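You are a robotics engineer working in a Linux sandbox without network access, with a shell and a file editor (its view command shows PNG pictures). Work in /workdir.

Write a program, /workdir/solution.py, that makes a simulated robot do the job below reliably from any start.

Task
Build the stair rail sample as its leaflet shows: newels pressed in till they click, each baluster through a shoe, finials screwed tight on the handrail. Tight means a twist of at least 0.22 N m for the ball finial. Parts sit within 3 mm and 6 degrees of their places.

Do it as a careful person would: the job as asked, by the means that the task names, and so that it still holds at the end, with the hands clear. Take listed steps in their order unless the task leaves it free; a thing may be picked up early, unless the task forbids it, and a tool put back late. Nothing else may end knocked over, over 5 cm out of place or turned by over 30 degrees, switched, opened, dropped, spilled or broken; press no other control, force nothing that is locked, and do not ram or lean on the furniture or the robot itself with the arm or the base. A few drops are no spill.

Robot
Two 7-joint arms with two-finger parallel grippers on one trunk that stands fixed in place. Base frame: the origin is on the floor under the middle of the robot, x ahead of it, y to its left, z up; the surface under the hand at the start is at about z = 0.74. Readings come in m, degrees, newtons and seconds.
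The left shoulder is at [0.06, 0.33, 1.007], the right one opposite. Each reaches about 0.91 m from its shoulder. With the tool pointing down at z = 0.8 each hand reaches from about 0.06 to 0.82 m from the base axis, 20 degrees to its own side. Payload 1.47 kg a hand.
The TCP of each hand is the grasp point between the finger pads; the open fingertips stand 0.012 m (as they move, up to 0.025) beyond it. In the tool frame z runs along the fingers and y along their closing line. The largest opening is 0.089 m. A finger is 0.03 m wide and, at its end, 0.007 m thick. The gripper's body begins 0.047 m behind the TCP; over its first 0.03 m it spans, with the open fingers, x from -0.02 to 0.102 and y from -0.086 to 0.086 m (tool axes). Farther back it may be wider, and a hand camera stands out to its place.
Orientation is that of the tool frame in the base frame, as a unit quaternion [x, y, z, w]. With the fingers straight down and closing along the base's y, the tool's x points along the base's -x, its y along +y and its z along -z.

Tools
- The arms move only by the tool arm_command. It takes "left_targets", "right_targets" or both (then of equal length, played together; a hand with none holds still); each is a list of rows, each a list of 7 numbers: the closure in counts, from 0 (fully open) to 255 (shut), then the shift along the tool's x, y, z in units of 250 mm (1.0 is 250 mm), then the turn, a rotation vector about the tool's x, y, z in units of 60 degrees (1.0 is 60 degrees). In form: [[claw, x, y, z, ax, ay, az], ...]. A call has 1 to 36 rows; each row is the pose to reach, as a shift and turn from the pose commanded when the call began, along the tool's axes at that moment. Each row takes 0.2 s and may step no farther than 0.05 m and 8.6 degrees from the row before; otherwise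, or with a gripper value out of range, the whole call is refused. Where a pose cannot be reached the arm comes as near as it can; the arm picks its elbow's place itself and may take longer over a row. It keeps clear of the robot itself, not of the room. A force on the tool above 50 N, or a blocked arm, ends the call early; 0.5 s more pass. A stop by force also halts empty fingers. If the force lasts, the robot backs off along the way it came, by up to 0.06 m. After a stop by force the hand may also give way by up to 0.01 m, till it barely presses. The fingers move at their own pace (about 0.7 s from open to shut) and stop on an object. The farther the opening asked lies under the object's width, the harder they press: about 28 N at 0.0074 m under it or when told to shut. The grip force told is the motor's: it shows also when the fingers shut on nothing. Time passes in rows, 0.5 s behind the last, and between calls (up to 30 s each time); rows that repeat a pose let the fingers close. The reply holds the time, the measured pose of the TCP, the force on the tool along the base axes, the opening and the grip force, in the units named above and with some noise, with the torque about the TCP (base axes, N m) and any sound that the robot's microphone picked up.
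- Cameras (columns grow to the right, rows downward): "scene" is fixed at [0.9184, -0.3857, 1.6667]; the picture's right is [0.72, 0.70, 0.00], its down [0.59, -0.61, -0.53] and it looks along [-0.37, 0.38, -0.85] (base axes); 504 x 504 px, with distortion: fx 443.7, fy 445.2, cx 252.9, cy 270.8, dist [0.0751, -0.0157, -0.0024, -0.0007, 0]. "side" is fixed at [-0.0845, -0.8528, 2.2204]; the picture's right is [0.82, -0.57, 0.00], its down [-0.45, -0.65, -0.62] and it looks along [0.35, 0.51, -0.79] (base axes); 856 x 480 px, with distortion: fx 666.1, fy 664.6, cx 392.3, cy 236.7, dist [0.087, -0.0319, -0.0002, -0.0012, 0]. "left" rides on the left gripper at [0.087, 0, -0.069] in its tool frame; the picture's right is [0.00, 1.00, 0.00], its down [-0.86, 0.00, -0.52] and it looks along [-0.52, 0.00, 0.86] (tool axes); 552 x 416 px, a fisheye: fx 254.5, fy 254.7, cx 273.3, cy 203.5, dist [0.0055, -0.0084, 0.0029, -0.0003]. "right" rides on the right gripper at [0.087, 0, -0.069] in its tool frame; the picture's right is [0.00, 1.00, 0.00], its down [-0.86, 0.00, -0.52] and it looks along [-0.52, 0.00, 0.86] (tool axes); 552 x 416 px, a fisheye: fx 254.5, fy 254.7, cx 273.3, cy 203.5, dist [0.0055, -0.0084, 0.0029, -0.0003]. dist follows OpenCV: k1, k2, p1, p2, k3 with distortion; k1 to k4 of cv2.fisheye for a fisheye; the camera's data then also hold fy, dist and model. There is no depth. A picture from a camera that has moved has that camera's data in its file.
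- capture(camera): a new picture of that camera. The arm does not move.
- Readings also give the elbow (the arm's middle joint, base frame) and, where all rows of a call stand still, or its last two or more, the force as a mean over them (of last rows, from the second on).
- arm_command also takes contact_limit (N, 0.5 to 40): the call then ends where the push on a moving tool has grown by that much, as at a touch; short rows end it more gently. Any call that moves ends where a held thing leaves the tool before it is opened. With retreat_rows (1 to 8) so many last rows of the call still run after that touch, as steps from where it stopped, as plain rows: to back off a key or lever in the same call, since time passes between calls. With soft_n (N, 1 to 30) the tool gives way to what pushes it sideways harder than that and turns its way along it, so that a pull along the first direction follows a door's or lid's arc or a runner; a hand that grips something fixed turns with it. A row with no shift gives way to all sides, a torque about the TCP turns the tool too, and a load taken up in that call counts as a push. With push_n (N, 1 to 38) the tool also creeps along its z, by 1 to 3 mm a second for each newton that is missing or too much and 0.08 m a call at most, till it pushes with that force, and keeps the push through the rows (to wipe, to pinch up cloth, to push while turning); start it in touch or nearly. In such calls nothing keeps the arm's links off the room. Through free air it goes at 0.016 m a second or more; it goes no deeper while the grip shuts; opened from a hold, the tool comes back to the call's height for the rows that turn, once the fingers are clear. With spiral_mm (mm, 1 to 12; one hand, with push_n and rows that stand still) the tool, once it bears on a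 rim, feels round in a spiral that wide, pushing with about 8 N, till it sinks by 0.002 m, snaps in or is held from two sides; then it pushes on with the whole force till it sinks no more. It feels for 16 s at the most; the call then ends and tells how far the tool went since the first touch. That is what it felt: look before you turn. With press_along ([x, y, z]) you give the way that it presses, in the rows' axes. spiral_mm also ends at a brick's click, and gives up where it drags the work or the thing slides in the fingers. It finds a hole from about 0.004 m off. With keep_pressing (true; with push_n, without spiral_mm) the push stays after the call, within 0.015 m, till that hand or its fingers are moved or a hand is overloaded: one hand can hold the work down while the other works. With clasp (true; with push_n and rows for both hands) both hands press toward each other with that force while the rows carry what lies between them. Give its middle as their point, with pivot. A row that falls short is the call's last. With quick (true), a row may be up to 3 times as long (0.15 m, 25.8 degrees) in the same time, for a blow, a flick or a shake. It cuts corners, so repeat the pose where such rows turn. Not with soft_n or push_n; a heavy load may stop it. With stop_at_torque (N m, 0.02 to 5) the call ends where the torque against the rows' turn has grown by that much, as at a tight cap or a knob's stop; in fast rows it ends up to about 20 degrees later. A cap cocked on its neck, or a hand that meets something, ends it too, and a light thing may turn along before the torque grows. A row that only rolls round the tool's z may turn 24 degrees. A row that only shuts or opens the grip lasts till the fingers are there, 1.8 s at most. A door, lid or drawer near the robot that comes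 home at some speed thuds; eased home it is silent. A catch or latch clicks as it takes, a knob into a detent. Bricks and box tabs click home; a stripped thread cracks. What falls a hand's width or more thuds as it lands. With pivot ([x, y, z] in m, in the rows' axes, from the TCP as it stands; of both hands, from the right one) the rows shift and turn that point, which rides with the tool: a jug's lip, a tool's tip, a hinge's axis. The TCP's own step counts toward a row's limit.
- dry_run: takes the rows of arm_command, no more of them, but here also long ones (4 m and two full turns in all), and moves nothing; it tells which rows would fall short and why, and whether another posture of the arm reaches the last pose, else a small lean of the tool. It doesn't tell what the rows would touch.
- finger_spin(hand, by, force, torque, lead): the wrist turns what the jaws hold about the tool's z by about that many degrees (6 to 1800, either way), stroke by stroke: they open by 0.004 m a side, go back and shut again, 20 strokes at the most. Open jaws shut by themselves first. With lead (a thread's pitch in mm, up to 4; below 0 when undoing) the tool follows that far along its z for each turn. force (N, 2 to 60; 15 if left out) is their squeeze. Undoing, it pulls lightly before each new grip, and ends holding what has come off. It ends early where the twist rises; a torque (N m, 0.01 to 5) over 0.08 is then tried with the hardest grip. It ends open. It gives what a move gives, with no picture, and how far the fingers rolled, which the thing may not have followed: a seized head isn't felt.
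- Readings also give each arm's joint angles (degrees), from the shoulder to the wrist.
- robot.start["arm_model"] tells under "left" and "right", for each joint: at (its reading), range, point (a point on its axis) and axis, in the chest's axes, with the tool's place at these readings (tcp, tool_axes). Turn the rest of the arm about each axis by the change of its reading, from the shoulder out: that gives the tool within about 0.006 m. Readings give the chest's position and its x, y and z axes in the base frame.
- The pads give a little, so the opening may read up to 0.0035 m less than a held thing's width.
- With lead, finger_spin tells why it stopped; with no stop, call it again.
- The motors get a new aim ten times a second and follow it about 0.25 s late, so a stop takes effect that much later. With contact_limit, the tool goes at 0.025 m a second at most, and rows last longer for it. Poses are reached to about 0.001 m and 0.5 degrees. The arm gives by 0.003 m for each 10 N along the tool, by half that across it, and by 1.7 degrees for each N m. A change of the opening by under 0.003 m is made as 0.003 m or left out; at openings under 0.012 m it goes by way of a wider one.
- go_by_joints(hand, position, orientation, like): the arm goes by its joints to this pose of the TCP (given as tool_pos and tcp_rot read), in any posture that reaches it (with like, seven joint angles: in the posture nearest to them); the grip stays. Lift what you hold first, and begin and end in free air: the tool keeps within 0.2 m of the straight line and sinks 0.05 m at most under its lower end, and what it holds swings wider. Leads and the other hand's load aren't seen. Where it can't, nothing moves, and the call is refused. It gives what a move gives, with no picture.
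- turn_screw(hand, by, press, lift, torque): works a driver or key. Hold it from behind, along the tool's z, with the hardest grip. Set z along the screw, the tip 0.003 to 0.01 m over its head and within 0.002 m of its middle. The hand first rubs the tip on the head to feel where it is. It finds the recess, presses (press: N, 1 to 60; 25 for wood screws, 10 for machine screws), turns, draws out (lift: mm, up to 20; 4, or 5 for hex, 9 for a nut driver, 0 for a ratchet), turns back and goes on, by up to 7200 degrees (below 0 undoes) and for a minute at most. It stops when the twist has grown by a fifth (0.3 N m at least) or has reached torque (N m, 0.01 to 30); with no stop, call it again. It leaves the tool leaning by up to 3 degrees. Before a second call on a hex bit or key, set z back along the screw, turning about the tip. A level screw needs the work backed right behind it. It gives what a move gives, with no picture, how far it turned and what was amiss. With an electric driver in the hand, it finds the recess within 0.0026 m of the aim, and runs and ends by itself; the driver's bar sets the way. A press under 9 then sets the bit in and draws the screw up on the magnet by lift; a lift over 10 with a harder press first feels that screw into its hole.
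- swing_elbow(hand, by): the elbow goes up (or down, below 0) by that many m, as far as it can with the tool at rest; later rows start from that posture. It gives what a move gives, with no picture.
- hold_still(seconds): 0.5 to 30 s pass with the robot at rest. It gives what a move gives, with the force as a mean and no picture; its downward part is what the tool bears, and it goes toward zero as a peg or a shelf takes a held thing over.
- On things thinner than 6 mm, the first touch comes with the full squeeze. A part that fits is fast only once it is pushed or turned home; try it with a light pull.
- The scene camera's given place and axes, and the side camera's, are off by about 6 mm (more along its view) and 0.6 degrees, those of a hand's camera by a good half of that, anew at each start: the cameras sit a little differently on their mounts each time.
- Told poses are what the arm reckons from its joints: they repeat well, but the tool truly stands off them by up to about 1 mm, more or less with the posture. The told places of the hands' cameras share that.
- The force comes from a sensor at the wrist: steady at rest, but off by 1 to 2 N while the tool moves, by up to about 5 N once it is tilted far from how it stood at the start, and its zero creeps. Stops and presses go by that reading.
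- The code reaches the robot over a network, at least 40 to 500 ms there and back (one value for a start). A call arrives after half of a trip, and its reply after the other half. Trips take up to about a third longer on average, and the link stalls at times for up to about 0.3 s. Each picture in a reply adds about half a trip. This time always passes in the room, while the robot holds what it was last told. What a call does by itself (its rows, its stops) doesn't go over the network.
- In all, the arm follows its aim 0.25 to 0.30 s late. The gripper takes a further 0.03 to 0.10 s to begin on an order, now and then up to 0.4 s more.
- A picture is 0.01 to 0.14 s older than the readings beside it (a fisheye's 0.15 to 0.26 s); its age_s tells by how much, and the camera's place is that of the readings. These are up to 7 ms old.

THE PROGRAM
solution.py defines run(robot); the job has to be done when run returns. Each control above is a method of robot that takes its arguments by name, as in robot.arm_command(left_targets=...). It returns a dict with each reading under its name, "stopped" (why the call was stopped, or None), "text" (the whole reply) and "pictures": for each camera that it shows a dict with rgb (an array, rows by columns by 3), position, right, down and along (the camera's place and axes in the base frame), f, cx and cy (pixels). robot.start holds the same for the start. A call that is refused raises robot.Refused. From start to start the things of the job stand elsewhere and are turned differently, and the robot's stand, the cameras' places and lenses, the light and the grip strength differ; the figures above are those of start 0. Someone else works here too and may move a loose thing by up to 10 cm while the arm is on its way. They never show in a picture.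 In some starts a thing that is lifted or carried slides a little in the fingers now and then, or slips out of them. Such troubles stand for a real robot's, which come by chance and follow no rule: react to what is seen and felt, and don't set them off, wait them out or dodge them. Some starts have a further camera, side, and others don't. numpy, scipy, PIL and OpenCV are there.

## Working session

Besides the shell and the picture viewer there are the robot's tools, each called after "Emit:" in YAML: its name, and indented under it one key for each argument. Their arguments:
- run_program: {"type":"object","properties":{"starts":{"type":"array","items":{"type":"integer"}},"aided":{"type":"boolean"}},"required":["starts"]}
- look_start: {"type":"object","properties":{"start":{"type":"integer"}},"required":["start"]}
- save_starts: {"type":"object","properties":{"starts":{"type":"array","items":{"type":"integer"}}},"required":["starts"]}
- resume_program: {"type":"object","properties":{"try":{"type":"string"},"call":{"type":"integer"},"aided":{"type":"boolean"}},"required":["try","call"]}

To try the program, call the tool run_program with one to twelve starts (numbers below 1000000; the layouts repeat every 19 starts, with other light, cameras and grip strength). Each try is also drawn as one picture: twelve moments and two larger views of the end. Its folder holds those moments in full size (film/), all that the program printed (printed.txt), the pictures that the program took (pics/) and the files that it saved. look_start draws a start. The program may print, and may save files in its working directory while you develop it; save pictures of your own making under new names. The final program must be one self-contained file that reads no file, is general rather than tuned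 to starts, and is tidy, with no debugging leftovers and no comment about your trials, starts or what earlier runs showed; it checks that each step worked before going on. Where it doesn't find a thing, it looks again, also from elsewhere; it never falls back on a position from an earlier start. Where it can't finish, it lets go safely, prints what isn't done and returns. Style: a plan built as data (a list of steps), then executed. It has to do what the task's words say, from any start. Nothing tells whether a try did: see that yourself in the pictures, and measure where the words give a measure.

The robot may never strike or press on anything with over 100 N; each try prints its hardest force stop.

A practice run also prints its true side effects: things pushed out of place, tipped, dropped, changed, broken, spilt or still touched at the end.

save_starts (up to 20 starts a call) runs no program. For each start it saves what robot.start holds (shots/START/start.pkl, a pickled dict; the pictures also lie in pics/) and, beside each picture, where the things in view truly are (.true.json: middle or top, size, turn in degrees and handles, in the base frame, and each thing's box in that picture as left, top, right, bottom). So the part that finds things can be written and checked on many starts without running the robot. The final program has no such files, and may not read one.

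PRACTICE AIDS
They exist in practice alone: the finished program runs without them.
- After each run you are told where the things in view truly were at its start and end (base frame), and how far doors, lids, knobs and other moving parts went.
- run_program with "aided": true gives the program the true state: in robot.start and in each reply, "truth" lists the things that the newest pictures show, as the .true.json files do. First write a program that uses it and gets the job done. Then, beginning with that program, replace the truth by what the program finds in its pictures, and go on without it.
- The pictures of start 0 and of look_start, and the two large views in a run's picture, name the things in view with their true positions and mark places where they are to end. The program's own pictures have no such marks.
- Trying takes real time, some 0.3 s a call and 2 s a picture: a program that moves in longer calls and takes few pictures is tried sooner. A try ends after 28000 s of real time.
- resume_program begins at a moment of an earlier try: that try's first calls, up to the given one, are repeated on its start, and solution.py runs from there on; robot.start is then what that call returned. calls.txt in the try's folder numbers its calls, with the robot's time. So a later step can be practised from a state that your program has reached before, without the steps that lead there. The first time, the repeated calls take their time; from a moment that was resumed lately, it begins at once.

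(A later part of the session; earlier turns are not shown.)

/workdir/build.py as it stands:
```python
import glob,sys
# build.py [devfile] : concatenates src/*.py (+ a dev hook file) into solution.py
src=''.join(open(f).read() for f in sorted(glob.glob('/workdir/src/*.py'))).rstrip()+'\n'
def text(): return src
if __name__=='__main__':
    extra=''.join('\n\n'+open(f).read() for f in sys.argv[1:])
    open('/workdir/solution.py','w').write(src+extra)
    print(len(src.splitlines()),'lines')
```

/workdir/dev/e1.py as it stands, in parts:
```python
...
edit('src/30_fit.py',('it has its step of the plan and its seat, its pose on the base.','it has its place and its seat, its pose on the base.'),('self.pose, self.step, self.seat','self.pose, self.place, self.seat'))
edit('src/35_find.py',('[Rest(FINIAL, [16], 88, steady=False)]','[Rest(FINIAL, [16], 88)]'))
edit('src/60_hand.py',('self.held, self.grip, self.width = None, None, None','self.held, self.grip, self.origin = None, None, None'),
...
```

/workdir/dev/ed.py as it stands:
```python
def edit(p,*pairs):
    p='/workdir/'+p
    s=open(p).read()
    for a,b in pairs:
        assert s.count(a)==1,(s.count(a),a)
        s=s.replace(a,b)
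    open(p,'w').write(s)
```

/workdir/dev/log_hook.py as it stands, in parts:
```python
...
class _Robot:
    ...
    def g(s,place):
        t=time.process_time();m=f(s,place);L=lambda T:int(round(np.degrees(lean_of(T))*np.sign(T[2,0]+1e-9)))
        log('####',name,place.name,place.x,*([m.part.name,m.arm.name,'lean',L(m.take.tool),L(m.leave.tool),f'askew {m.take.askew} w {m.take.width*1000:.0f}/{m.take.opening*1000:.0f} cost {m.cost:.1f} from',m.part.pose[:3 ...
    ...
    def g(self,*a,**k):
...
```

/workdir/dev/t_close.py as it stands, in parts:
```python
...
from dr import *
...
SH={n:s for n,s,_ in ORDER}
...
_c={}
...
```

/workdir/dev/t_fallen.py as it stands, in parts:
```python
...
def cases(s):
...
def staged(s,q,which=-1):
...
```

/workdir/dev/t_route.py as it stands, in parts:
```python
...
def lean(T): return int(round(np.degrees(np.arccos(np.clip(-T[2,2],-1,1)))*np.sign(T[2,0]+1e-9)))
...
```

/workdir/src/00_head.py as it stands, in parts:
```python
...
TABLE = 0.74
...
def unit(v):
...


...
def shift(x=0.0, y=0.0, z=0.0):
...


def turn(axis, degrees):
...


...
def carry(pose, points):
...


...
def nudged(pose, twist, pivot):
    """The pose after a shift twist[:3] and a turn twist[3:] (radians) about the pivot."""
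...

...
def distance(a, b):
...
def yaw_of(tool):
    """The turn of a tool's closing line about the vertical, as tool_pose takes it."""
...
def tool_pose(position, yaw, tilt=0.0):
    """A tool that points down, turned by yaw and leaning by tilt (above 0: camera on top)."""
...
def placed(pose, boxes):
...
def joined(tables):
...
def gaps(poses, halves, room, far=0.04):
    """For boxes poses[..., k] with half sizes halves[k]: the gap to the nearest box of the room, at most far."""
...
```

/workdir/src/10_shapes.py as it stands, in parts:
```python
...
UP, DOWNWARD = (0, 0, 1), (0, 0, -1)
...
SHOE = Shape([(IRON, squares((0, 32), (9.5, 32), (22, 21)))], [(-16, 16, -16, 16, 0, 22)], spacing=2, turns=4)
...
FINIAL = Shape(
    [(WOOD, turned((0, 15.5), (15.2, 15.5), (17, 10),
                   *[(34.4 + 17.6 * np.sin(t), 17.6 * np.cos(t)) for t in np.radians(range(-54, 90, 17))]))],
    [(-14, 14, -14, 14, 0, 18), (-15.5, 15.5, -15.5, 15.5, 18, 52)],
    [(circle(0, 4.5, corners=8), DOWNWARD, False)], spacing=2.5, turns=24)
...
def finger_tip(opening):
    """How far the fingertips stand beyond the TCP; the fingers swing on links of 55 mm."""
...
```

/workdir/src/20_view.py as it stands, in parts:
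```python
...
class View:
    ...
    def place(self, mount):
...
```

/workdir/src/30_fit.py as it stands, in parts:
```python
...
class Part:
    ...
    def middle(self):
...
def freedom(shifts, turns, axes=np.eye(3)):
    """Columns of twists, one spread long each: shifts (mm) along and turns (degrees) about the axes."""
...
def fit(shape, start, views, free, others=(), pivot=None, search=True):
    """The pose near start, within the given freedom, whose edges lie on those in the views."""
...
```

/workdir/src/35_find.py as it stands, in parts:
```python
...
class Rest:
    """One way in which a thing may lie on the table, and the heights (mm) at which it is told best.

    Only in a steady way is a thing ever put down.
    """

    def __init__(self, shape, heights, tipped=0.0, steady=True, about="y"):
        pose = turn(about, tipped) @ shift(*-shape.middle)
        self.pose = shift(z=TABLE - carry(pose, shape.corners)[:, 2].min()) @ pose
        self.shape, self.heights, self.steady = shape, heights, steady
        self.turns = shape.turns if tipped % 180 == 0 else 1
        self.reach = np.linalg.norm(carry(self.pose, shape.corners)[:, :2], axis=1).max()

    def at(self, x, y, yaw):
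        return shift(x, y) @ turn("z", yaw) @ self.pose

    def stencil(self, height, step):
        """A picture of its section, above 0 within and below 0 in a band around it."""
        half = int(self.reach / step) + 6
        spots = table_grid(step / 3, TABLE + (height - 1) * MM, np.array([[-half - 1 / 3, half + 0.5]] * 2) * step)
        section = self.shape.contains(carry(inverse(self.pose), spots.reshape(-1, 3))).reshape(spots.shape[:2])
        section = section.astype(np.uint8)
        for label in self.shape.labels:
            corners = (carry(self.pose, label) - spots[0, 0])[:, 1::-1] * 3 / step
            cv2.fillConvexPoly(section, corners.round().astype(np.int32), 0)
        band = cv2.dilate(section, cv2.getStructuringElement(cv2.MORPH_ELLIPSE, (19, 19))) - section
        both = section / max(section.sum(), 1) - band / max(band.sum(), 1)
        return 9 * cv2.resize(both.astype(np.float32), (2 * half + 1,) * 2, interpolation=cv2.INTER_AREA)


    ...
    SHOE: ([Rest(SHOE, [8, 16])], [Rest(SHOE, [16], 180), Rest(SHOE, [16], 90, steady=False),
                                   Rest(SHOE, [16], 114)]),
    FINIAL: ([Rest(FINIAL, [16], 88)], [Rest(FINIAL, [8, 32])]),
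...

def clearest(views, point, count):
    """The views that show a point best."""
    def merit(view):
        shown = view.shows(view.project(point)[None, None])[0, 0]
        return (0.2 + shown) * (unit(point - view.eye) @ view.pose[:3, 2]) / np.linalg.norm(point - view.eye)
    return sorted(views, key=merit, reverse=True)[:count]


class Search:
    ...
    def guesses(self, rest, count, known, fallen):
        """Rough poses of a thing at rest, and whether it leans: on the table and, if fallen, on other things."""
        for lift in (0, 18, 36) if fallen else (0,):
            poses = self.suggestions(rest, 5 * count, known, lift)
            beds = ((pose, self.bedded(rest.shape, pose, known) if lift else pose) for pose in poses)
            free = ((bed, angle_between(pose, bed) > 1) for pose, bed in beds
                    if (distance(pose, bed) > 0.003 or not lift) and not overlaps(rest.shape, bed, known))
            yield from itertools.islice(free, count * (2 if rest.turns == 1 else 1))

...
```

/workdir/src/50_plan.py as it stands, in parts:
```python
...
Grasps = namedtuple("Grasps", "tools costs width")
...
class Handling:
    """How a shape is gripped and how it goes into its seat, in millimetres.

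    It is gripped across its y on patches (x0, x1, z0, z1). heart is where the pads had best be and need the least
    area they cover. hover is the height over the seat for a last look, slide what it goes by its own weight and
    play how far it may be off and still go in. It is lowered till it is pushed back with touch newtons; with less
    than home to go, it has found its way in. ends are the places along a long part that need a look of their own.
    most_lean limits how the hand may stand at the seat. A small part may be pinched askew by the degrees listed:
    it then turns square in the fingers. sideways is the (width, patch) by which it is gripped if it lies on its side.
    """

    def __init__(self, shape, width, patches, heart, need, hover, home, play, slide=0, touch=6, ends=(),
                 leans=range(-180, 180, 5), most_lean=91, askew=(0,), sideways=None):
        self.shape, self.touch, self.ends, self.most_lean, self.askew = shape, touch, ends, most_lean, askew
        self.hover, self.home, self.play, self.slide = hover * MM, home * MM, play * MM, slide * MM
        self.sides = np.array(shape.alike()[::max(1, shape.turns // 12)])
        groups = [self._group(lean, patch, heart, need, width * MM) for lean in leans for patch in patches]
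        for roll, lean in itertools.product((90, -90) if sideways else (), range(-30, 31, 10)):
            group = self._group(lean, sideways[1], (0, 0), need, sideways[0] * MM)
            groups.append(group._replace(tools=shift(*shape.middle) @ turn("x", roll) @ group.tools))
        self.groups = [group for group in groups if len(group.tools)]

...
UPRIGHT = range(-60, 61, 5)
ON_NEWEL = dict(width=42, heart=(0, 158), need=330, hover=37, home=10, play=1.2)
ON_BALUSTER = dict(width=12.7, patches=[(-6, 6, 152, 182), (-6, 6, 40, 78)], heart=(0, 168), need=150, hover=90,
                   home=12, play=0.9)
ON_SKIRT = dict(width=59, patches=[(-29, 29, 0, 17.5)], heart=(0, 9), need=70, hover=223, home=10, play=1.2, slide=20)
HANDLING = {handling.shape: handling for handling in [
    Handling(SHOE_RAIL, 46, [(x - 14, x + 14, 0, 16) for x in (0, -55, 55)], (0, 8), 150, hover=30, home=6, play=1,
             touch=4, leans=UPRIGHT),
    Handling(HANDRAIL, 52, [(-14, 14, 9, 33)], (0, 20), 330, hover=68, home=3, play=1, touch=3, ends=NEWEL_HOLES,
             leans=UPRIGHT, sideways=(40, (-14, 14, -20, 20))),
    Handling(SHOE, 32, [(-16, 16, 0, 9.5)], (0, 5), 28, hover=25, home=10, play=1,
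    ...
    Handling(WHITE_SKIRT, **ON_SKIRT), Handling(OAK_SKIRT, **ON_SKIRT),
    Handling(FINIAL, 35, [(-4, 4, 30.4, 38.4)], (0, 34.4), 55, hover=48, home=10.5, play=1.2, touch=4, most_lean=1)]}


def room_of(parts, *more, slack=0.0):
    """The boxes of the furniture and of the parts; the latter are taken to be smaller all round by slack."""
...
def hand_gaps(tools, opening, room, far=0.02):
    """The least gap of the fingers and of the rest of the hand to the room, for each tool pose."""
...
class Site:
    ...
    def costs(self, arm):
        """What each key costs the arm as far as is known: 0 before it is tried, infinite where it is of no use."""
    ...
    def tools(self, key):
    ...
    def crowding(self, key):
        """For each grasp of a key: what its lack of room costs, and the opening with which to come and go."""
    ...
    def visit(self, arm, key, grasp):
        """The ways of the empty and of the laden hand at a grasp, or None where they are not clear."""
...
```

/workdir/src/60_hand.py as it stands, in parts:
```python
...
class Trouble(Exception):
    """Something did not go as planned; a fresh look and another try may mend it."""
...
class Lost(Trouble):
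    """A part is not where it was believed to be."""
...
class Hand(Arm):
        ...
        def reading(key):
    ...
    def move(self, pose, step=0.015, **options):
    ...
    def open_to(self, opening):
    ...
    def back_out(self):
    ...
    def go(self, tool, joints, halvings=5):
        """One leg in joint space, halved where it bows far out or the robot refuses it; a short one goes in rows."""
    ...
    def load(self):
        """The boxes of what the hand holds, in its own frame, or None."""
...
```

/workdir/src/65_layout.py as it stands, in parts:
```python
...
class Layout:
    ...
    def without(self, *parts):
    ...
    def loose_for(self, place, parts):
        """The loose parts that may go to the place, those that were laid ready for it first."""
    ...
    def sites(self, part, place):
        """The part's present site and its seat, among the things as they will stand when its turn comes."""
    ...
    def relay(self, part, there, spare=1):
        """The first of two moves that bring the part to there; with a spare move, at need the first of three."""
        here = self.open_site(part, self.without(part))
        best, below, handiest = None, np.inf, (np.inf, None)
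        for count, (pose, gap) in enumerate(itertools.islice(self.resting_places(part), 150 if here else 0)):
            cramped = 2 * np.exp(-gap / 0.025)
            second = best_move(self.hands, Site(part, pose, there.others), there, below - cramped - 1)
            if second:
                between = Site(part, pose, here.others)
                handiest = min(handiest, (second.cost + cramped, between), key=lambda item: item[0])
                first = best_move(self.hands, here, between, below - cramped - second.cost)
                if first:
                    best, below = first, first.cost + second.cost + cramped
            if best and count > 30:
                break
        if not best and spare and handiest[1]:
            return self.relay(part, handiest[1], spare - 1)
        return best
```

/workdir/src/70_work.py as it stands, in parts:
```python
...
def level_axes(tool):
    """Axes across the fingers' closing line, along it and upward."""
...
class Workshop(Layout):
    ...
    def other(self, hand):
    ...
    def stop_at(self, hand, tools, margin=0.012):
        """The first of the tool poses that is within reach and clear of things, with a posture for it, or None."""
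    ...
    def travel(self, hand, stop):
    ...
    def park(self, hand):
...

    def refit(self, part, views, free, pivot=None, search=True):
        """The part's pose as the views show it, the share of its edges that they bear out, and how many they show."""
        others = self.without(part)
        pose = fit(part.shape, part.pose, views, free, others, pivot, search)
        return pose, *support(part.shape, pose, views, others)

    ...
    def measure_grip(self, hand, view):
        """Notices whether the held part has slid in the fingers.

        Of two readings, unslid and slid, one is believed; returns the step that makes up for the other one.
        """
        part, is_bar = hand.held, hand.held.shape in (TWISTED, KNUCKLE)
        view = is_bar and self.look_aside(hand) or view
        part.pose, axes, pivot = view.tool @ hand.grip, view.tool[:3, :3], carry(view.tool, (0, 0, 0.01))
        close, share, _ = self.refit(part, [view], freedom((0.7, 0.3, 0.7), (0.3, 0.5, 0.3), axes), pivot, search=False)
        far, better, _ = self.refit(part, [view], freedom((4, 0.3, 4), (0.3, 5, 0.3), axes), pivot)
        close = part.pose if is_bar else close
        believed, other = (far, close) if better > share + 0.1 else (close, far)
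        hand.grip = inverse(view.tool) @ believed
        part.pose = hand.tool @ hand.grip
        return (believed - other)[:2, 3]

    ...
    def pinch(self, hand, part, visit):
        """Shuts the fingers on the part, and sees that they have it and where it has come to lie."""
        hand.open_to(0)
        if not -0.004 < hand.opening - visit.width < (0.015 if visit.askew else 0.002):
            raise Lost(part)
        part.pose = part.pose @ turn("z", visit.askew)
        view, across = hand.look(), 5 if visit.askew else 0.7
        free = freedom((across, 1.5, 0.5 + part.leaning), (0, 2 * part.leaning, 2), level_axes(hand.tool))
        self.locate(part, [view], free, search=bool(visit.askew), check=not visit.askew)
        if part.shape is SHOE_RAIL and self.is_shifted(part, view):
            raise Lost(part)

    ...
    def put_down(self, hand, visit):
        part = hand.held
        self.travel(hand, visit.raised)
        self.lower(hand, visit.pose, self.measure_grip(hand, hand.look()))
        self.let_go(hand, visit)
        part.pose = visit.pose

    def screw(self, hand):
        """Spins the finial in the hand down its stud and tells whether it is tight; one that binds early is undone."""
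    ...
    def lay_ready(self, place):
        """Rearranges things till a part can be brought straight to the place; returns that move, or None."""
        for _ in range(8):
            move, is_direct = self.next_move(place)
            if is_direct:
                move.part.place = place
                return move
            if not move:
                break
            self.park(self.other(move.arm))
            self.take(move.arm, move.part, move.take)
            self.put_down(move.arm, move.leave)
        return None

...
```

```bash
cd /workdir; sed -n '530,580p' runs/015_start48/log.txt | cut -c1-170
```

```text
[428 827s] arm l 1r c57 d[-0.92  2.94  0.96] a0.8  p [569.1 421.2 821.2] F [0.8, 0.2, 0.0] M [-0.03, 0.09, 0.01] w 0.0689  left joints allow a turn about the tool's z of:
[429 831s] arm l 18r c57 d[-0. -0. 70.] a0.0 {'contact_limit': 8} p [524.6 414.6 768.3] F [0.5, 0.3, -0.2] M [-0.04, 0.09, 0.03] w 0.0689  left joints allow a turn about 
[430 832s] arm l 1r c255 d[0. 0. 0.] a0.0  p [524.6 414.5 767.8] F [0.3, 0.7, -0.3] M [-0.09, 0.07, 0.07] w 0.0592  left joints allow a turn about the tool's z of: [200.0
[432 834s] look l
[432 834s]    fit oak skirt moved [ 0.5  -1.17  0.43] 1.3deg share 0.60/118 vs truth [ 0.45 -0.42  0.79] yaw 1.3 tilt 0.0/0
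[433 835s] arm l 3r c255 d[-16.4   -0.25 -19.38] a0.0  p [524.2 414.4 792.8] F [0.2, 0.4, -0.5] M [-0.06, 0.05, 0.06] w 0.0592  left joints allow a turn about the tool's 
[434 837s] go_ l dJ0 J[-10  43   0  78  -1  98  -1]  p [523.8 414.3 833.1] F [0.6, 0.1, -0.4] M [-0.02, 0.09, 0.01] w 0.0592 
[435 840s] go_ l dJ3 J[ 28  17   6  73 -28  84 -90]  p [ 605.7  105.7 1139.9] F [0.1, -0.1, 0.9] M [-0.06, 0.08, 0.0] w 0.0592 
[436 842s] go_ l dJ2 J[  51   18    8   96  -46   50 -100]  p [ 483.3 -164.6 1022.8] F [0.4, 0.1, 1.2] M [0.01, 0.18, -0.02] w 0.0592 
[438 843s] look l
[438 843s]    fit oak skirt moved [-0.5   0.08 -0.11] 0.4deg share 0.57/117 vs truth [0.36 1.27 1.04] yaw 1.8 tilt 0.4/0
[438 843s]    fit oak skirt moved [-0.6   0.09  0.49] 1.0deg share 0.56/145 vs truth [0.27 1.28 1.64] yaw 1.8 tilt 1.3/0
[438 843s]    fit base moved [ 0.84  1.89 -0.  ] 0.2deg share 0.83/88 vs truth [0.82 0.35 0.5 ] yaw -0.2 tilt 0.0/0
[438 843s]    fit oak newel moved [1.55 1.21 0.  ] 0.1deg share 0.50/341 vs truth [ 1.32  0.08 -0.5 ] yaw -0.2 tilt 0.0/0
[438 843s] == lower left
[439 845s] arm l 1r c255 d[-2.46  1.48  2.06] a1.0  p [ 486.  -164.7 1022.6] F [0.6, 0.5, 0.9] M [-0.03, 0.19, -0.07] w 0.0592  left joints allow a turn about the tool's 
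[440 853s] arm l 36r c255 d[46.02  0.42 54.48] a0.0 {'contact_limit': 6} p [ 485.9 -164.7  955.1] F [0.4, 0.9, 1.7] M [0.0, 0.19, -0.03] w 0.0592 STOP stopped in row 36 (
[441 854s] arm l 2r c255 d[-0.75 -0.02 -2.74] a0.0  p [ 484.6 -165.3  957.4] F [0.3, 0.5, 1.3] M [-0.02, 0.18, -0.07] w 0.0592  left joints allow a turn about the tool's 
[442 856s] arm l 36r c255 d[46.03  0.42 54.49] a0.0 {'contact_limit': 6} p [ 485.1 -163.7  953.4] F [0.1, 0.8, 1.1] M [-0.04, 0.21, -0.05] w 0.0592 STOP stopped in row 6 
[443 857s] arm l 2r c255 d[-3.44 -0.01 -0.36] a0.0  p [ 487.2 -165.2  956.2] F [0.0, 0.4, 1.4] M [-0.01, 0.15, -0.04] w 0.0592  left joints allow a turn about the tool's 
[444 859s] arm l 36r c255 d[46.12  0.43 54.6 ] a0.0 {'contact_limit': 6} p [ 486.3 -165.3  955.3] F [-1.3, 1.0, 1.9] M [0.01, 0.26, -0.03] w 0.0592 STOP stopped in row 4 
[445 860s] arm l 2r c255 d[-0.69 -1.21 -2.68] a0.0  p [ 486.3 -165.9  958. ] F [0.6, 0.1, 1.1] M [0.02, 0.19, -0.03] w 0.0592  left joints allow a turn about the tool's z
[446 862s] arm l 36r c255 d[46.09  0.42 54.57] a0.0 {'contact_limit': 6} p [ 486.3 -165.4  955.5] F [0.0, 0.8, 1.2] M [0.02, 0.1, -0.01] w 0.0592 STOP stopped in row 5 (l
[447 863s] arm l 2r c255 d[-1.68  2.38 -1.99] a0.0  p [ 486.7 -163.1  958.4] F [0.5, 0.4, 1.0] M [-0.03, 0.16, -0.06] w 0.0592  left joints allow a turn about the tool's 
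[448 864s] arm l 36r c255 d[46.15  0.43 54.65] a0.0 {'contact_limit': 6} p [ 485.5 -164.   953.6] F [-1.6, 1.2, 0.9] M [-0.01, 0.24, -0.02] w 0.0592 STOP stopped in row 5
[449 865s] arm l 2r c255 d[-0.68 -2.41 -2.67] a0.0  p [ 484.8 -166.2  957. ] F [-0.1, 0.3, 0.9] M [-0.02, 0.1, -0.05] w 0.0592  left joints allow a turn about the tool's 
[450 867s] arm l 36r c255 d[46.18  0.43 54.68] a0.0 {'contact_limit': 6} p [ 485.7 -165.6  954.7] F [-0.1, 2.0, 2.2] M [0.02, 0.21, -0.01] w 0.0592 STOP stopped in row 5 
[451 868s] arm l 2r c255 d[-1.62  2.39 -1.92] a0.0  p [ 485.4 -164.3  957.4] F [0.3, 0.1, 1.0] M [0.01, 0.15, -0.04] w 0.0592  left joints allow a turn about the tool's z
[452 870s] arm l 36r c255 d[45.9   0.42 54.34] a0.0 {'contact_limit': 6} p [ 485.1 -164.   953.5] F [0.3, 0.6, 0.9] M [0.0, 0.18, -0.04] w 0.0592 STOP stopped in row 5 (l
[453 871s] arm l 2r c255 d[-3.5  -2.42 -0.42] a0.0  p [ 488.  -167.6  957.2] F [0.0, 0.1, 1.2] M [0.0, 0.14, -0.02] w 0.0592  left joints allow a turn about the tool's z 
[454 872s] arm l 36r c255 d[46.15  0.43 54.64] a0.0 {'contact_limit': 6} p [ 487.2 -167.2  956.4] F [0.0, 0.8, 1.4] M [0.01, 0.18, -0.02] w 0.0592 STOP stopped in row 4 (
[455 874s] arm l 2r c255 d[-2.01  2.38 -2.38] a0.0  p [ 487.7 -164.8  960.2] F [0.3, 0.3, 1.1] M [-0.02, 0.17, -0.05] w 0.0592  left joints allow a turn about the tool's 
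[456 875s] arm l 36r c255 d[46.45  0.43 54.99] a0.0 {'contact_limit': 6} p [ 487.2 -165.1  955.9] F [-0.5, 0.0, 1.0] M [0.01, 0.14, -0.01] w 0.0592 STOP stopped in row 5 
[457 876s] arm l 2r c255 d[ 1.14 -1.21 -4.23] a0.0  p [ 484.5 -165.4  959.4] F [0.6, 0.7, 1.1] M [-0.05, 0.2, -0.08] w 0.0592  left joints allow a turn about the tool's z
[458 878s] arm l 36r c255 d[46.28  0.43 54.8 ] a0.0 {'contact_limit': 6} p [ 485.  -165.2  954.9] F [0.9, 1.3, 1.7] M [0.02, 0.18, -0.01] w 0.0592 STOP stopped in row 6 (
[459 879s] arm l 2r c255 d[-5.34 -0.02  1.11] a0.0  p [ 488.3 -166.3  957.3] F [-1.1, 0.5, 1.9] M [-0.02, 0.23, -0.04] w 0.0592  left joints allow a turn about the tool's
[460 881s] arm l 36r c255 d[45.96  0.42 54.42] a0.0 {'contact_limit': 6} p [ 488.4 -165.9  957.4] F [-0.3, 0.5, 1.5] M [-0.03, 0.23, -0.05] w 0.0592 STOP stopped in row 4
[461 882s] arm l 2r c255 d[ 1.93 -1.22 -5.15] a0.0  p [ 484.5 -166.5  960.3] F [0.3, 0.5, 1.2] M [-0.03, 0.18, -0.07] w 0.0592  left joints allow a turn about the tool's 
[462 884s] arm l 36r c255 d[46.13  0.43 54.61] a0.0 {'contact_limit': 6} p [ 485.1 -165.6  955.2] F [0.5, 1.9, 1.7] M [-0.01, 0.19, -0.03] w 0.0592 STOP stopped in row 7 
[463 885s] arm l 2r c255 d[-1.68  2.38 -1.99] a0.0  p [ 484.8 -164.1  958.5] F [0.6, 0.3, 1.8] M [-0.01, 0.27, -0.05] w 0.0592  left joints allow a turn about the tool's 
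[464 893s] arm l 36r c255 d[46.06  0.42 54.53] a0.0 {'contact_limit': 6} p [ 484.6 -164.3  886.8] F [0.3, 0.2, 0.9] M [-0.02, 0.14, -0.04] w 0.0592  left joints allow a t
[465 901s] arm l 36r c255 d[46.06  0.42 54.53] a0.0 {'contact_limit': 6} p [ 484.9 -163.9  815.3] F [0.7, 0.2, 0.7] M [-0.01, 0.16, -0.04] w 0.0592  left joints allow a t
[466 902s] arm l 1r c57 d[0. 0. 0.] a0.0  p [ 484.9 -164.   815.6] F [0.8, 0.7, 1.4] M [-0.05, 0.23, -0.09] w 0.0689  left joints allow a turn about the tool's z of: [100
[467 904s] arm l 7r c57 d[ -0.  -0. -70.] a0.0  p [ 439.7 -159.9  868.5] F [0.3, 0.6, 1.4] M [-0.05, 0.17, -0.07] w 0.0689  left joints allow a turn about the tool's z of
[469 905s] look l
[469 905s] == inspect oak skirt
[469 905s]    fit oak skirt moved [ 0.85 -0.74  0.  ] 0.4deg share 0.56/144 vs truth [ 3.17  0.33 -0.  ] yaw 0.4 tilt 0.0/0
[469 905s] == build_in handrail
[469 905s] #### direct_move handrail 0 handrail right lean 0 0 askew 0 w 52/62 cost 1.2 from [391.22   5.87 740.  ] to [519.79   4.69 930.  ] 1s
[470 908s] go_ l dJ0 J[ 52   2   9 126 -55  41 -84]  p [387.3 -92.7 958. ] F [0.2, 0.5, 1.6] M [-0.02, 0.18, -0.06] w 0.0689 
[471 910s] go_ l dJ1 J[  9 -17   5 126 -28  65 -59]  p [ 489.2  318.7 1044.6] F [0.2, -0.1, 1.1] M [-0.06, 0.06, 0.01] w 0.0689 
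```

```bash
cd /workdir; cat > dev/yaws.py <<'E'
import sys,glob,pickle,collections;sys.path.insert(0,'/workdir/dev')
from t_close import *
D=collections.defaultdict(list)
for f in sorted(glob.glob('/workdir/runs/01[35]_start*/v*.pkl')):
    if 'start19' in f: continue
    d=pickle.load(open(f,'rb'))
    for name,pose,seat,held in d['parts']:
        if not held or name=='finial' or abs(pose[2,2])<.99: continue
        m=carry(pose,SH[name].middle);T=[t for t in d['truth'] or [] if name.split()[-1]==t['name'].split()[-1]]
        if not T: continue
        t=min(T,key=lambda t:np.linalg.norm(m-t['centre']))
        if np.linalg.norm(m-t['centre'])>0.01 or t['tilt']>1: continue
        w=lambda a:(a+45)%90-45
        D[name].append((w(np.degrees(np.arctan2(pose[1,0],pose[0,0]))-t['yaw']),w(yaw_of(d['tool'])-t['yaw'])))
for n,L in D.items():
    L=np.array(L);print(f'{n:17s}',len(L),'believed rms/max',np.sqrt((L[:,0]**2).mean()).round(2),np.abs(L[:,0]).max().round(2),' tool',np.sqrt((L[:,1]**2).mean()).round(2),np.abs(L[:,1]).max().round(2))
print(t)
E
python3 dev/yaws.py
```

```text
shoe rail         23 believed rms/max 0.27 0.55  tool 0.29 0.59
shoe              93 believed rms/max 0.32 0.87  tool 0.46 2.87
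twisted baluster  90 believed rms/max 0.68 1.87  tool 0.42 1.06
knuckle baluster  92 believed rms/max 0.81 1.85  tool 0.33 0.76
white newel       22 believed rms/max 0.35 0.73  tool 0.38 0.76
white skirt       21 believed rms/max 0.56 1.08  tool 0.36 0.94
oak skirt         20 believed rms/max 0.62 1.86  tool 0.35 0.74
handrail          20 believed rms/max 0.32 0.64  tool 0.31 0.54
oak newel         19 believed rms/max 0.37 0.86  tool 0.33 0.67
{'name': 'oak handrail', 'centre': [0.442, 0.091, 1.018], 'size': [0.4, 0.052, 0.04], 'yaw': 90.0, 'tilt': 0, 'foot_top_z': [0.996, 1.039]}
```

```bash
cd /workdir; export OMP_NUM_THREADS=1 OPENBLAS_NUM_THREADS=1; cat > /tmp/t.py <<'E'
import sys;sys.path.insert(0,'/workdir/dev')
from t_fallen import *
q=[q for q in cases(16) if q.name=='shoe'][0];r,shop,place=staged(16,q)
here,there=shop.sites(q,place);H=HANDLING[SHOE]
def ok(site):
    out=collections.defaultdict(set)
    for a in shop.hands:
        site.reach(a,True)
    for key in map(tuple,np.argwhere(site.usable)):
        c=site.crowding(key)[0]
        if np.isfinite(c).any(): out[lean(H.groups[key[1]].tools[0])].add((lean(site.firsts[key]),''.join(a.name[0] for a in shop.hands if np.isfinite(site.costs(a)[key]))))
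    return out
import collections
def gl(g): T=g.tools[0];return int(round(np.degrees(np.arctan2(-T[0,2],-T[2,2]))))
def ok(site):
    out=collections.defaultdict(set)
    for a in shop.hands: site.reach(a,True)
    for key in map(tuple,np.argwhere(site.usable)):
        reach=''.join(a.name[0] for a in shop.hands if np.isfinite(site.costs(a)[key]));c=site.crowding(key)[0]
        if np.isfinite(c).any(): out[gl(H.groups[key[1]])].add((lean(site.firsts[key]),reach,int(np.isfinite(c).sum())))
    return out
a,b=ok(here),ok(there)
for k in sorted(set(a)|set(b)): print(k,sorted(a.get(k,[])),'|',sorted(b.get(k,[])))
E
python3 /tmp/t.py
```

```text
-180 [(66, 'r', 58)] | []
-175 [(71, 'r', 22)] | []
-160 [(-46, 'r', 14)] | []
-155 [(-41, 'r', 54)] | []
-150 [(-36, 'r', 59)] | []
-145 [(-31, 'r', 62)] | []
-140 [(-26, 'r', 70)] | []
-135 [(-21, 'r', 75)] | []
-130 [(-16, 'r', 79)] | []
-125 [(-11, 'r', 86)] | []
-120 [(-6, 'r', 93)] | []
-115 [(-1, 'r', 102)] | []
-110 [(4, 'r', 97)] | []
-105 [(9, 'r', 79)] | []
-100 [(14, 'r', 39)] | []
-60 [] | [(-60, '', 3)]
-55 [] | [(-55, '', 1)]
-50 [] | [(-50, '', 3), (-50, 'r', 2)]
-45 [] | [(-45, 'lr', 1), (-45, 'r', 1)]
-40 [] | [(-40, 'lr', 3), (-40, 'r', 3)]
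-35 [] | [(-35, 'lr', 3), (-35, 'r', 3)]
-30 [] | [(-30, 'lr', 2), (-30, 'r', 2)]
-25 [] | [(-25, 'lr', 6), (-25, 'r', 6)]
-20 [] | [(-20, 'lr', 7), (-20, 'r', 7)]
-15 [] | [(-15, 'lr', 11), (-15, 'lr', 12), (-15, 'r', 11)]
-10 [] | [(-10, 'lr', 14), (-10, 'lr', 16)]
-5 [] | [(-5, 'lr', 21), (-5, 'lr', 22)]
0 [] | [(0, 'lr', 28)]
5 [] | [(5, 'lr', 21), (5, 'lr', 22)]
10 [] | [(10, 'l', 16), (10, 'lr', 14), (10, 'lr', 16)]
15 [] | [(15, 'l', 12), (15, 'lr', 11), (15, 'lr', 12), (15, 'r', 11)]
20 [] | [(20, '', 7), (20, 'lr', 7), (20, 'r', 7)]
25 [] | [(25, '', 6), (25, 'lr', 6), (25, 'r', 6)]
30 [] | [(30, '', 2), (30, 'lr', 2), (30, 'r', 2)]
35 [] | [(35, '', 3), (35, 'lr', 3), (35, 'r', 3)]
40 [] | [(40, '', 3), (40, 'lr', 3), (40, 'r', 3)]
45 [] | [(45, '', 1), (45, 'lr', 1), (45, 'r', 1)]
50 [] | [(50, '', 3), (50, 'lr', 3), (50, 'r', 2)]
55 [] | [(55, '', 1), (55, 'lr', 1)]
60 [] | [(60, '', 3), (60, 'lr', 3)]
65 [] | [(65, '', 4), (65, 'lr', 4)]
70 [] | [(70, '', 5), (70, 'lr', 5)]
75 [] | [(75, '', 6)]
80 [] | [(80, '', 12)]
85 [] | [(85, '', 27)]
90 [] | [(90, '', 26)]
100 [(-14, 'r', 39)] | []
105 [(-9, 'r', 79)] | []
110 [(-4, 'r', 97)] | []
115 [(1, 'r', 102)] | []
120 [(6, 'r', 93)] | []
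125 [(11, 'r', 86)] | []
130 [(16, 'r', 79)] | []
135 [(21, 'r', 75)] | []
140 [(26, 'r', 70)] | []
145 [(31, 'r', 62)] | []
150 [(36, 'r', 59)] | []
155 [(41, 'r', 54)] | []
160 [(46, 'r', 51)] | []
165 [(51, 'r', 50)] | []
170 [(56, 'r', 51)] | []
175 [(61, 'r', 50)] | []
```

```bash
cd /workdir; export OMP_NUM_THREADS=1 OPENBLAS_NUM_THREADS=1; cat >> /tmp/t.py <<'E'
print(here.pose.round(3))
for gi,g in enumerate(H.groups):
    if gl(g) in (-100,-90,-70):
        for s in range(4):
            T=here.tools((s,gi));f,b=hand_gaps(T,0.042,room_of([]));f2,b2=hand_gaps(T,0.042,here.around)
            print(gl(g),s,here.usable[s,gi],lean(T[0]),len(T),(f>.0014).sum(),((f>.0014)&(b>.004)).sum(),((f2>.0014)&(b2>.004)).sum())
cv2.imwrite('/workdir/v/a.png',top(shop))
E
python3 /tmp/t.py | tail -17
```

```text
175 [(61, 'r', 50)] | []
[[-0.185 -0.89   0.416  0.653]
 [-0.362  0.455  0.813 -0.44 ]
 [-0.914  0.    -0.407  0.759]
 [ 0.     0.     0.     1.   ]]
-100 0 True 14 215 92 92 42
-100 1 False 86 215 0 0 0
-100 2 False 146 215 0 0 0
-100 3 False 86 215 0 0 0
-90 0 True 24 219 84 84 0
-90 1 False 90 219 0 0 0
-90 2 False 156 219 0 0 0
-90 3 False 90 219 0 0 0
-70 0 True 44 210 71 71 0
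-70 1 False 98 210 0 0 0
-70 2 False 176 210 0 0 0
-70 3 False 98 210 0 0 0
```

```bash
cd /workdir; export OMP_NUM_THREADS=1 OPENBLAS_NUM_THREADS=1; python3 - <<'E'
import json,glob
for t in json.load(open(glob.glob('shots/0/pics/*scene*.true.json')[0])) if isinstance(json.load(open(glob.glob('shots/0/pics/*scene*.true.json')[0])),list) else json.load(open(glob.glob('shots/0/pics/*scene*.true.json')[0])).values():
    print(str(t)[:200])
E
grep -h "DROP drag" runs/014_start*/log.txt | cut -c1-230 | head -30
```

```text
0.0
[{'name': 'oak sample base', 'centre': [0.557, 0.087, 0.763], 'size': [0.42, 0.118, 0.047], 'yaw': -88.0, 'tilt': 0, 'foot_top_z': [0.74, 0.787], 'box': [208, 199, 356, 339]}, {'name': 'oak shoe rail'
[11 22s] DROP drag handrail push 18 inset 0.008 way [-20.     0.01   0.  ] | oak handrail [0.43, 0.052, 0.76] tilt 0 yaw -88.0 z [0.74, 0.78] was ([0.448, 0.053, 0.76], 0, -90.0)
[20 39s] DROP drag handrail push 18 inset 0.0 way [20.   -0.01 -0.  ] | oak handrail [0.45, 0.048, 0.76] tilt 0 yaw -94.0 z [0.74, 0.78] was ([0.43, 0.052, 0.76], 0, -88.0)
[11 24s] DROP drag handrail push 18 inset 0.008 way [-20.    0.1   0. ] | oak handrail [0.43, 0.078, 0.76] tilt 0 yaw -87.0 z [0.74, 0.78] was ([0.445, 0.08, 0.76], 0, -90.0)
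[11 24s] DROP drag handrail push 18 inset 0.008 way [-20.    0.1   0. ] | white newel [0.382, 0.329, 0.761] tilt 90 yaw 97.0 z [0.74, 0.782] was ([0.386, 0.328, 0.761], 90, 83.0)
[20 44s] DROP drag handrail push 18 inset 0.0 way [20.  -0.1 -0. ] | oak handrail [0.448, 0.075, 0.76] tilt 0 yaw -94.0 z [0.74, 0.78] was ([0.43, 0.078, 0.76], 0, -87.0)
[11 21s] DROP drag handrail push 8 inset 0.008 way [-20.     0.13   0.  ] | oak handrail [0.325, 0.055, 0.76] tilt 0 yaw 90.0 z [0.74, 0.78] was ([0.327, 0.055, 0.76], 0, 89.0)
[20 38s] DROP drag handrail push 8 inset 0.0 way [20.   -0.13 -0.  ] | oak handrail [0.339, 0.054, 0.76] tilt 0 yaw 90.0 z [0.74, 0.78] was ([0.325, 0.055, 0.76], 0, 90.0)
[20 40s] DROP drag handrail push 5 inset 0.0 way [20.   -0.15 -0.  ] | oak handrail [0.467, 0.114, 0.76] tilt 0 yaw -90.0 z [0.74, 0.78] was ([0.461, 0.115, 0.76], 0, -90.0)
[11 18s] DROP drag handrail push 8 inset 0.0 way [-20.    -0.24   0.  ] | oak handrail [0.397, -0.035, 0.76] tilt 0 yaw 91.0 z [0.74, 0.78] was ([0.399, -0.036, 0.76], 0, 91.0)
[20 33s] DROP drag handrail push 8 inset 0.008 way [20.    0.24 -0.  ] | oak handrail [0.41, -0.034, 0.76] tilt 0 yaw 90.0 z [0.74, 0.78] was ([0.397, -0.035, 0.76], 0, 91.0)
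[11 22s] DROP drag handrail push 18 inset 0.0 way [-20.    -0.14   0.  ] | oak handrail [0.334, -0.047, 0.76] tilt 0 yaw 91.0 z [0.74, 0.78] was ([0.348, -0.05, 0.76], 0, 90.0)
[20 39s] DROP drag handrail push 18 inset 0.008 way [20.    0.14 -0.  ] | oak handrail [0.354, -0.041, 0.76] tilt 0 yaw 96.0 z [0.74, 0.78] was ([0.334, -0.047, 0.76], 0, 91.0)
[20 34s] DROP drag handrail push 5 inset 0.0 way [19.99  0.63 -0.  ] | oak handrail [0.444, -0.013, 0.76] tilt 0 yaw -88.0 z [0.74, 0.78] was ([0.441, -0.014, 0.76], 0, -88.0)
[11 23s] DROP drag handrail push 18 inset 0.0 way [-19.99  -0.64   0.  ] | oak handrail [0.393, -0.02, 0.76] tilt 0 yaw -89.0 z [0.74, 0.78] was ([0.405, -0.021, 0.76], 0, -88.0)
[20 41s] DROP drag handrail push 18 inset 0.008 way [19.99  0.64 -0.  ] | oak handrail [0.411, -0.015, 0.76] tilt 0 yaw -86.0 z [0.74, 0.78] was ([0.393, -0.02, 0.76], 0, -89.0)
[20 34s] DROP drag handrail push 5 inset 0.008 way [20.    0.17 -0.  ] | oak handrail [0.334, 0.008, 0.76] tilt 0 yaw -89.0 z [0.74, 0.78] was ([0.329, 0.009, 0.76], 0, -90.0)
[11 20s] DROP drag handrail push 18 inset 0.008 way [-20.    -0.09   0.  ] | oak handrail [0.456, 0.032, 0.76] tilt 0 yaw -90.0 z [0.74, 0.78] was ([0.475, 0.034, 0.76], 0, -90.0)
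[20 36s] DROP drag handrail push 18 inset 0.0 way [20.    0.09 -0.  ] | oak handrail [0.476, 0.029, 0.76] tilt 0 yaw -94.0 z [0.74, 0.78] was ([0.456, 0.032, 0.76], 0, -90.0)
[20 37s] DROP drag handrail push 5 inset 0.0 way [19.99 -0.49 -0.  ] | oak handrail [0.394, 0.078, 0.76] tilt 0 yaw -92.0 z [0.74, 0.78] was ([0.391, 0.078, 0.76], 0, -92.0)
```

```bash
cd /workdir; export OMP_NUM_THREADS=1 OPENBLAS_NUM_THREADS=1; python3 - <<'E'
import sys;sys.path.insert(0,'dev')
from ed import edit
edit('src/35_find.py',
('''    Only in a steady way is a thing ever put down.
''','''    Only in a steady way is a thing ever put down. Without heights, it falls upright from there when it is let go.
'''),
('''                                   Rest(SHOE, [16], 114)]),''','''                                   Rest(SHOE, [16], 114), Rest(SHOE, [], 40)]),'''),
('''        for lift in (0, 18, 36) if fallen else (0,):
''','''        for lift in () if not rest.heights else (0, 18, 36) if fallen else (0,):
'''),
('''def clearest(views''','''def righted(shape, pose):
    """The pose into which a thing falls if it is let go while it leans on the edge of its foot."""
    if not 0.7 < pose[2, 2] < 0.99:
        return pose
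    corners, swing = carry(pose, shape.corners), unit(np.cross(pose[:3, 2], UP)) * np.arccos(pose[2, 2])
    return nudged(pose, np.r_[0, 0, 0, swing], corners[corners[:, 2].argmin()])


def clearest(views'''))
edit('src/50_plan.py',
('''it then turns square in the fingers. sideways is the (width, patch) by which it is gripped if it lies on its side.''',
 '''it then turns square in the fingers. sideways is the (width, patch) by which it may be gripped across its z.'''),
('''            groups.append(group._replace(tools=shift(*shape.middle) @ turn("x", roll) @ group.tools))''',
 '''            groups.append(Grasps(shift(*shape.middle) @ turn("x", roll) @ group.tools, group.costs + 3, group.width))'''),
('need=330, hover=37, home=10,','need=330, hover=37, home=14,'),
('home=12, play=0.9)','home=22, play=0.9)'),
('hover=68, home=3,','hover=68, home=5,'),
('''hover=48, home=10.5, play=1.2, touch=4, most_lean=1)]}''','''hover=48, home=10.5, play=1.2, touch=4,
             most_lean=1, sideways=(52, (-4, 4, -4, 4)))]}'''))
edit('src/65_layout.py',
('''        best, below, handiest = None, np.inf, (np.inf, None)
''','''        best, below, halfway = None, np.inf, []
'''),
('''                handiest = min(handiest, (second.cost + cramped, between), key=lambda item: item[0])
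''','''                halfway.append((round(abs(pose[2, 2] - part.pose[2, 2]), 1), second.cost + cramped, count, between))
'''),
('''        if not best and spare and handiest[1]:
            return self.relay(part, handiest[1], spare - 1)
        return best''','''        if not best and spare and halfway:
            return self.relay(part, min(halfway)[-1], spare - 1)
        return best

    def roomiest_step(self, part):
        """A short step along the table that takes the part away from the things beside it."""
        room = joined(placed(other.pose, other.shape.boxes) for other in self.without(part))

        def room_after(step):
            return sum(gaps(*placed(shift(*step * share) @ part.pose, part.shape.boxes), room).min()
                       for share in (0.3, 1))
        return max((carry(turn("z", yaw), (0.03, 0, 0)) for yaw in self.rng.uniform(0, 360, 50)), key=room_after)'''))
edit('src/70_work.py',
('''        close, share, _ = self.refit(part, [view], freedom((0.7, 0.3, 0.7), (0.3, 0.5, 0.3), axes), pivot, search=False)
        far, better, _ = self.refit(part, [view], freedom((4, 0.3, 4), (0.3, 5, 0.3), axes), pivot)
''','''        close, share, _ = self.refit(part, [view], freedom((0.7, 0.3, 0.7), (0, 0.5, 0), axes), pivot, search=False)
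        slid = [self.refit(part, [view], freedom((4, 0.3, 4), (0, 5, 0), axes), pivot, sunk=sunk) for sunk in (0, 0.012)]
        far, better, _ = max(slid, key=lambda reading: reading[1] - 3 * distance(reading[0], close))
'''),
('''    def refit(self, part, views, free, pivot=None, search=True):''','''    def refit(self, part, views, free, pivot=None, search=True, sunk=0.0):'''),
('''        pose = fit(part.shape, part.pose, views, free, others, pivot, search)''','''        pose = fit(part.shape, shift(z=-sunk) @ part.pose, views, free, others, pivot, search)'''),
('''        free = freedom((across, 1.5, 0.5 + part.leaning), (0, 2 * part.leaning, 2), level_axes(hand.tool))''',
 '''        free = freedom((across, 1.5, 0.5 + part.leaning), (0, 2 * part.leaning, 2 * bool(visit.askew)),
                       level_axes(hand.tool))'''),
('''        part.pose = visit.pose

''','''        part.pose = righted(part.shape, visit.pose)

    def drag(self, part):
        """Draws a low part a little way into the open, with the shut fingertips pressed on its top or in its bore."""
        top, step = carry(part.pose, part.shape.corners)[:, 2].max(), shift(*self.roomiest_step(part))
        hand, room, down = self.hands[int(part.middle[1] < 0)], room_of(self.without(part)), shift(z=-0.028)
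        tools = [tool_pose((*part.middle[:2], top + finger_tip(0) + 0.02), yaw) for yaw in range(0, 360, 30)]
        tools = [tool for tool in tools if np.min(hand_gaps(down @ np.array([tool, step @ tool]), 0, room)) > 0.002]
        self.park(self.other(hand))
        hand.open_to(0)
        stop = tools and top < TABLE + 0.07 and part.shape is not FINIAL and self.stop_at(hand, tools)
        if stop:
            self.travel(hand, stop)
            hand.way_out = [step @ stop.tool]
            is_on_top = not hand.move(down @ hand.aim, 0.003, contact_limit=4)
            hand.move(step @ hand.aim, 0.003, **{"push_n" if is_on_top else "contact_limit": 18})
            hand.aim = hand.tool
            hand.back_out()

'''),
('''        if not move:
            raise Trouble(f"there is no way to bring a {place.name}")
''','''        if not move:
            for part in self.loose_for(place, self.parts)[:1]:
                self.drag(part)
                raise Lost(part, "cannot be brought to its place as it lay")
            raise Trouble(f"no {place.name} is to be seen")
'''))
E
python3 build.py; awk 'length>120 {print FILENAME": "FNR": "$0}' src/*.py; python3 - <<'E'
import json,glob
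print([t for t in json.load(open(glob.glob('/workdir/shots/0/pics/*scene*.true.json')[0]))['things'] if 'finial' in t['name']])
E
```

```text
2029 lines
src/10_shapes.py: 157:     return Shape([(material, squares((0, 59), (17.5, 59), (26, 49.5)))], walls, hollow=squares((0, 43.5), (26, 43.5)), turns=4)
src/10_shapes.py: 179: HALF_RAIL = [(23, 0), (25.8, 19), *[(17.3 + 8.5 * np.cos(t), 31.5 + 8.5 * np.sin(t)) for t in np.radians(range(0, 91, 18))]]
src/30_fit.py: 33:         gripped = (np.abs(carry(inverse(view.tool), points)[:, 1]) < view.opening / 2 + 0.002) & (shape.stuff[keep] != IRON)
src/35_find.py: 146:         holes = [part.pose @ shift(x * MM, 0, 6 * MM) for part in known if part.shape is RACK for x in (-90, -30, 30, 90)]
src/35_find.py: 152:                 yield support(shape, pose, views, known)[0] * (1.1 if leaning else 1.25), Part(name, shape, pose, leaning)
src/40_chain.py: 49:         seeds = np.tile([[0, 0.1, 0, 1.6, twist, bend, 0] for twist, bend in ((0, 1.2), (0, -0.8), (1.4, 1), (-1.4, 1))],
src/60_hand.py: 70:             self.note(self.robot.arm_command(**{self.name + "_targets": rows.tolist()}, **options), (self.aim, some[-1]))
src/70_work.py: 143:         slid = [self.refit(part, [view], freedom((4, 0.3, 4), (0, 5, 0), axes), pivot, sunk=sunk) for sunk in (0, 0.012)]
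src/70_work.py: 389:                     done = [step for step in done if step.action in ("survey", "lay_ready") or self.built_at(step.place)]
[{'name': 'ball finial', 'centre': [0.574, 0.568, 0.757], 'size': [0.034, 0.034, 0.052], 'yaw': -167.0, 'tilt': 88, 'foot_top_z': [0.739, 0.775], 'box': [392, 154, 414, 170]}]
```

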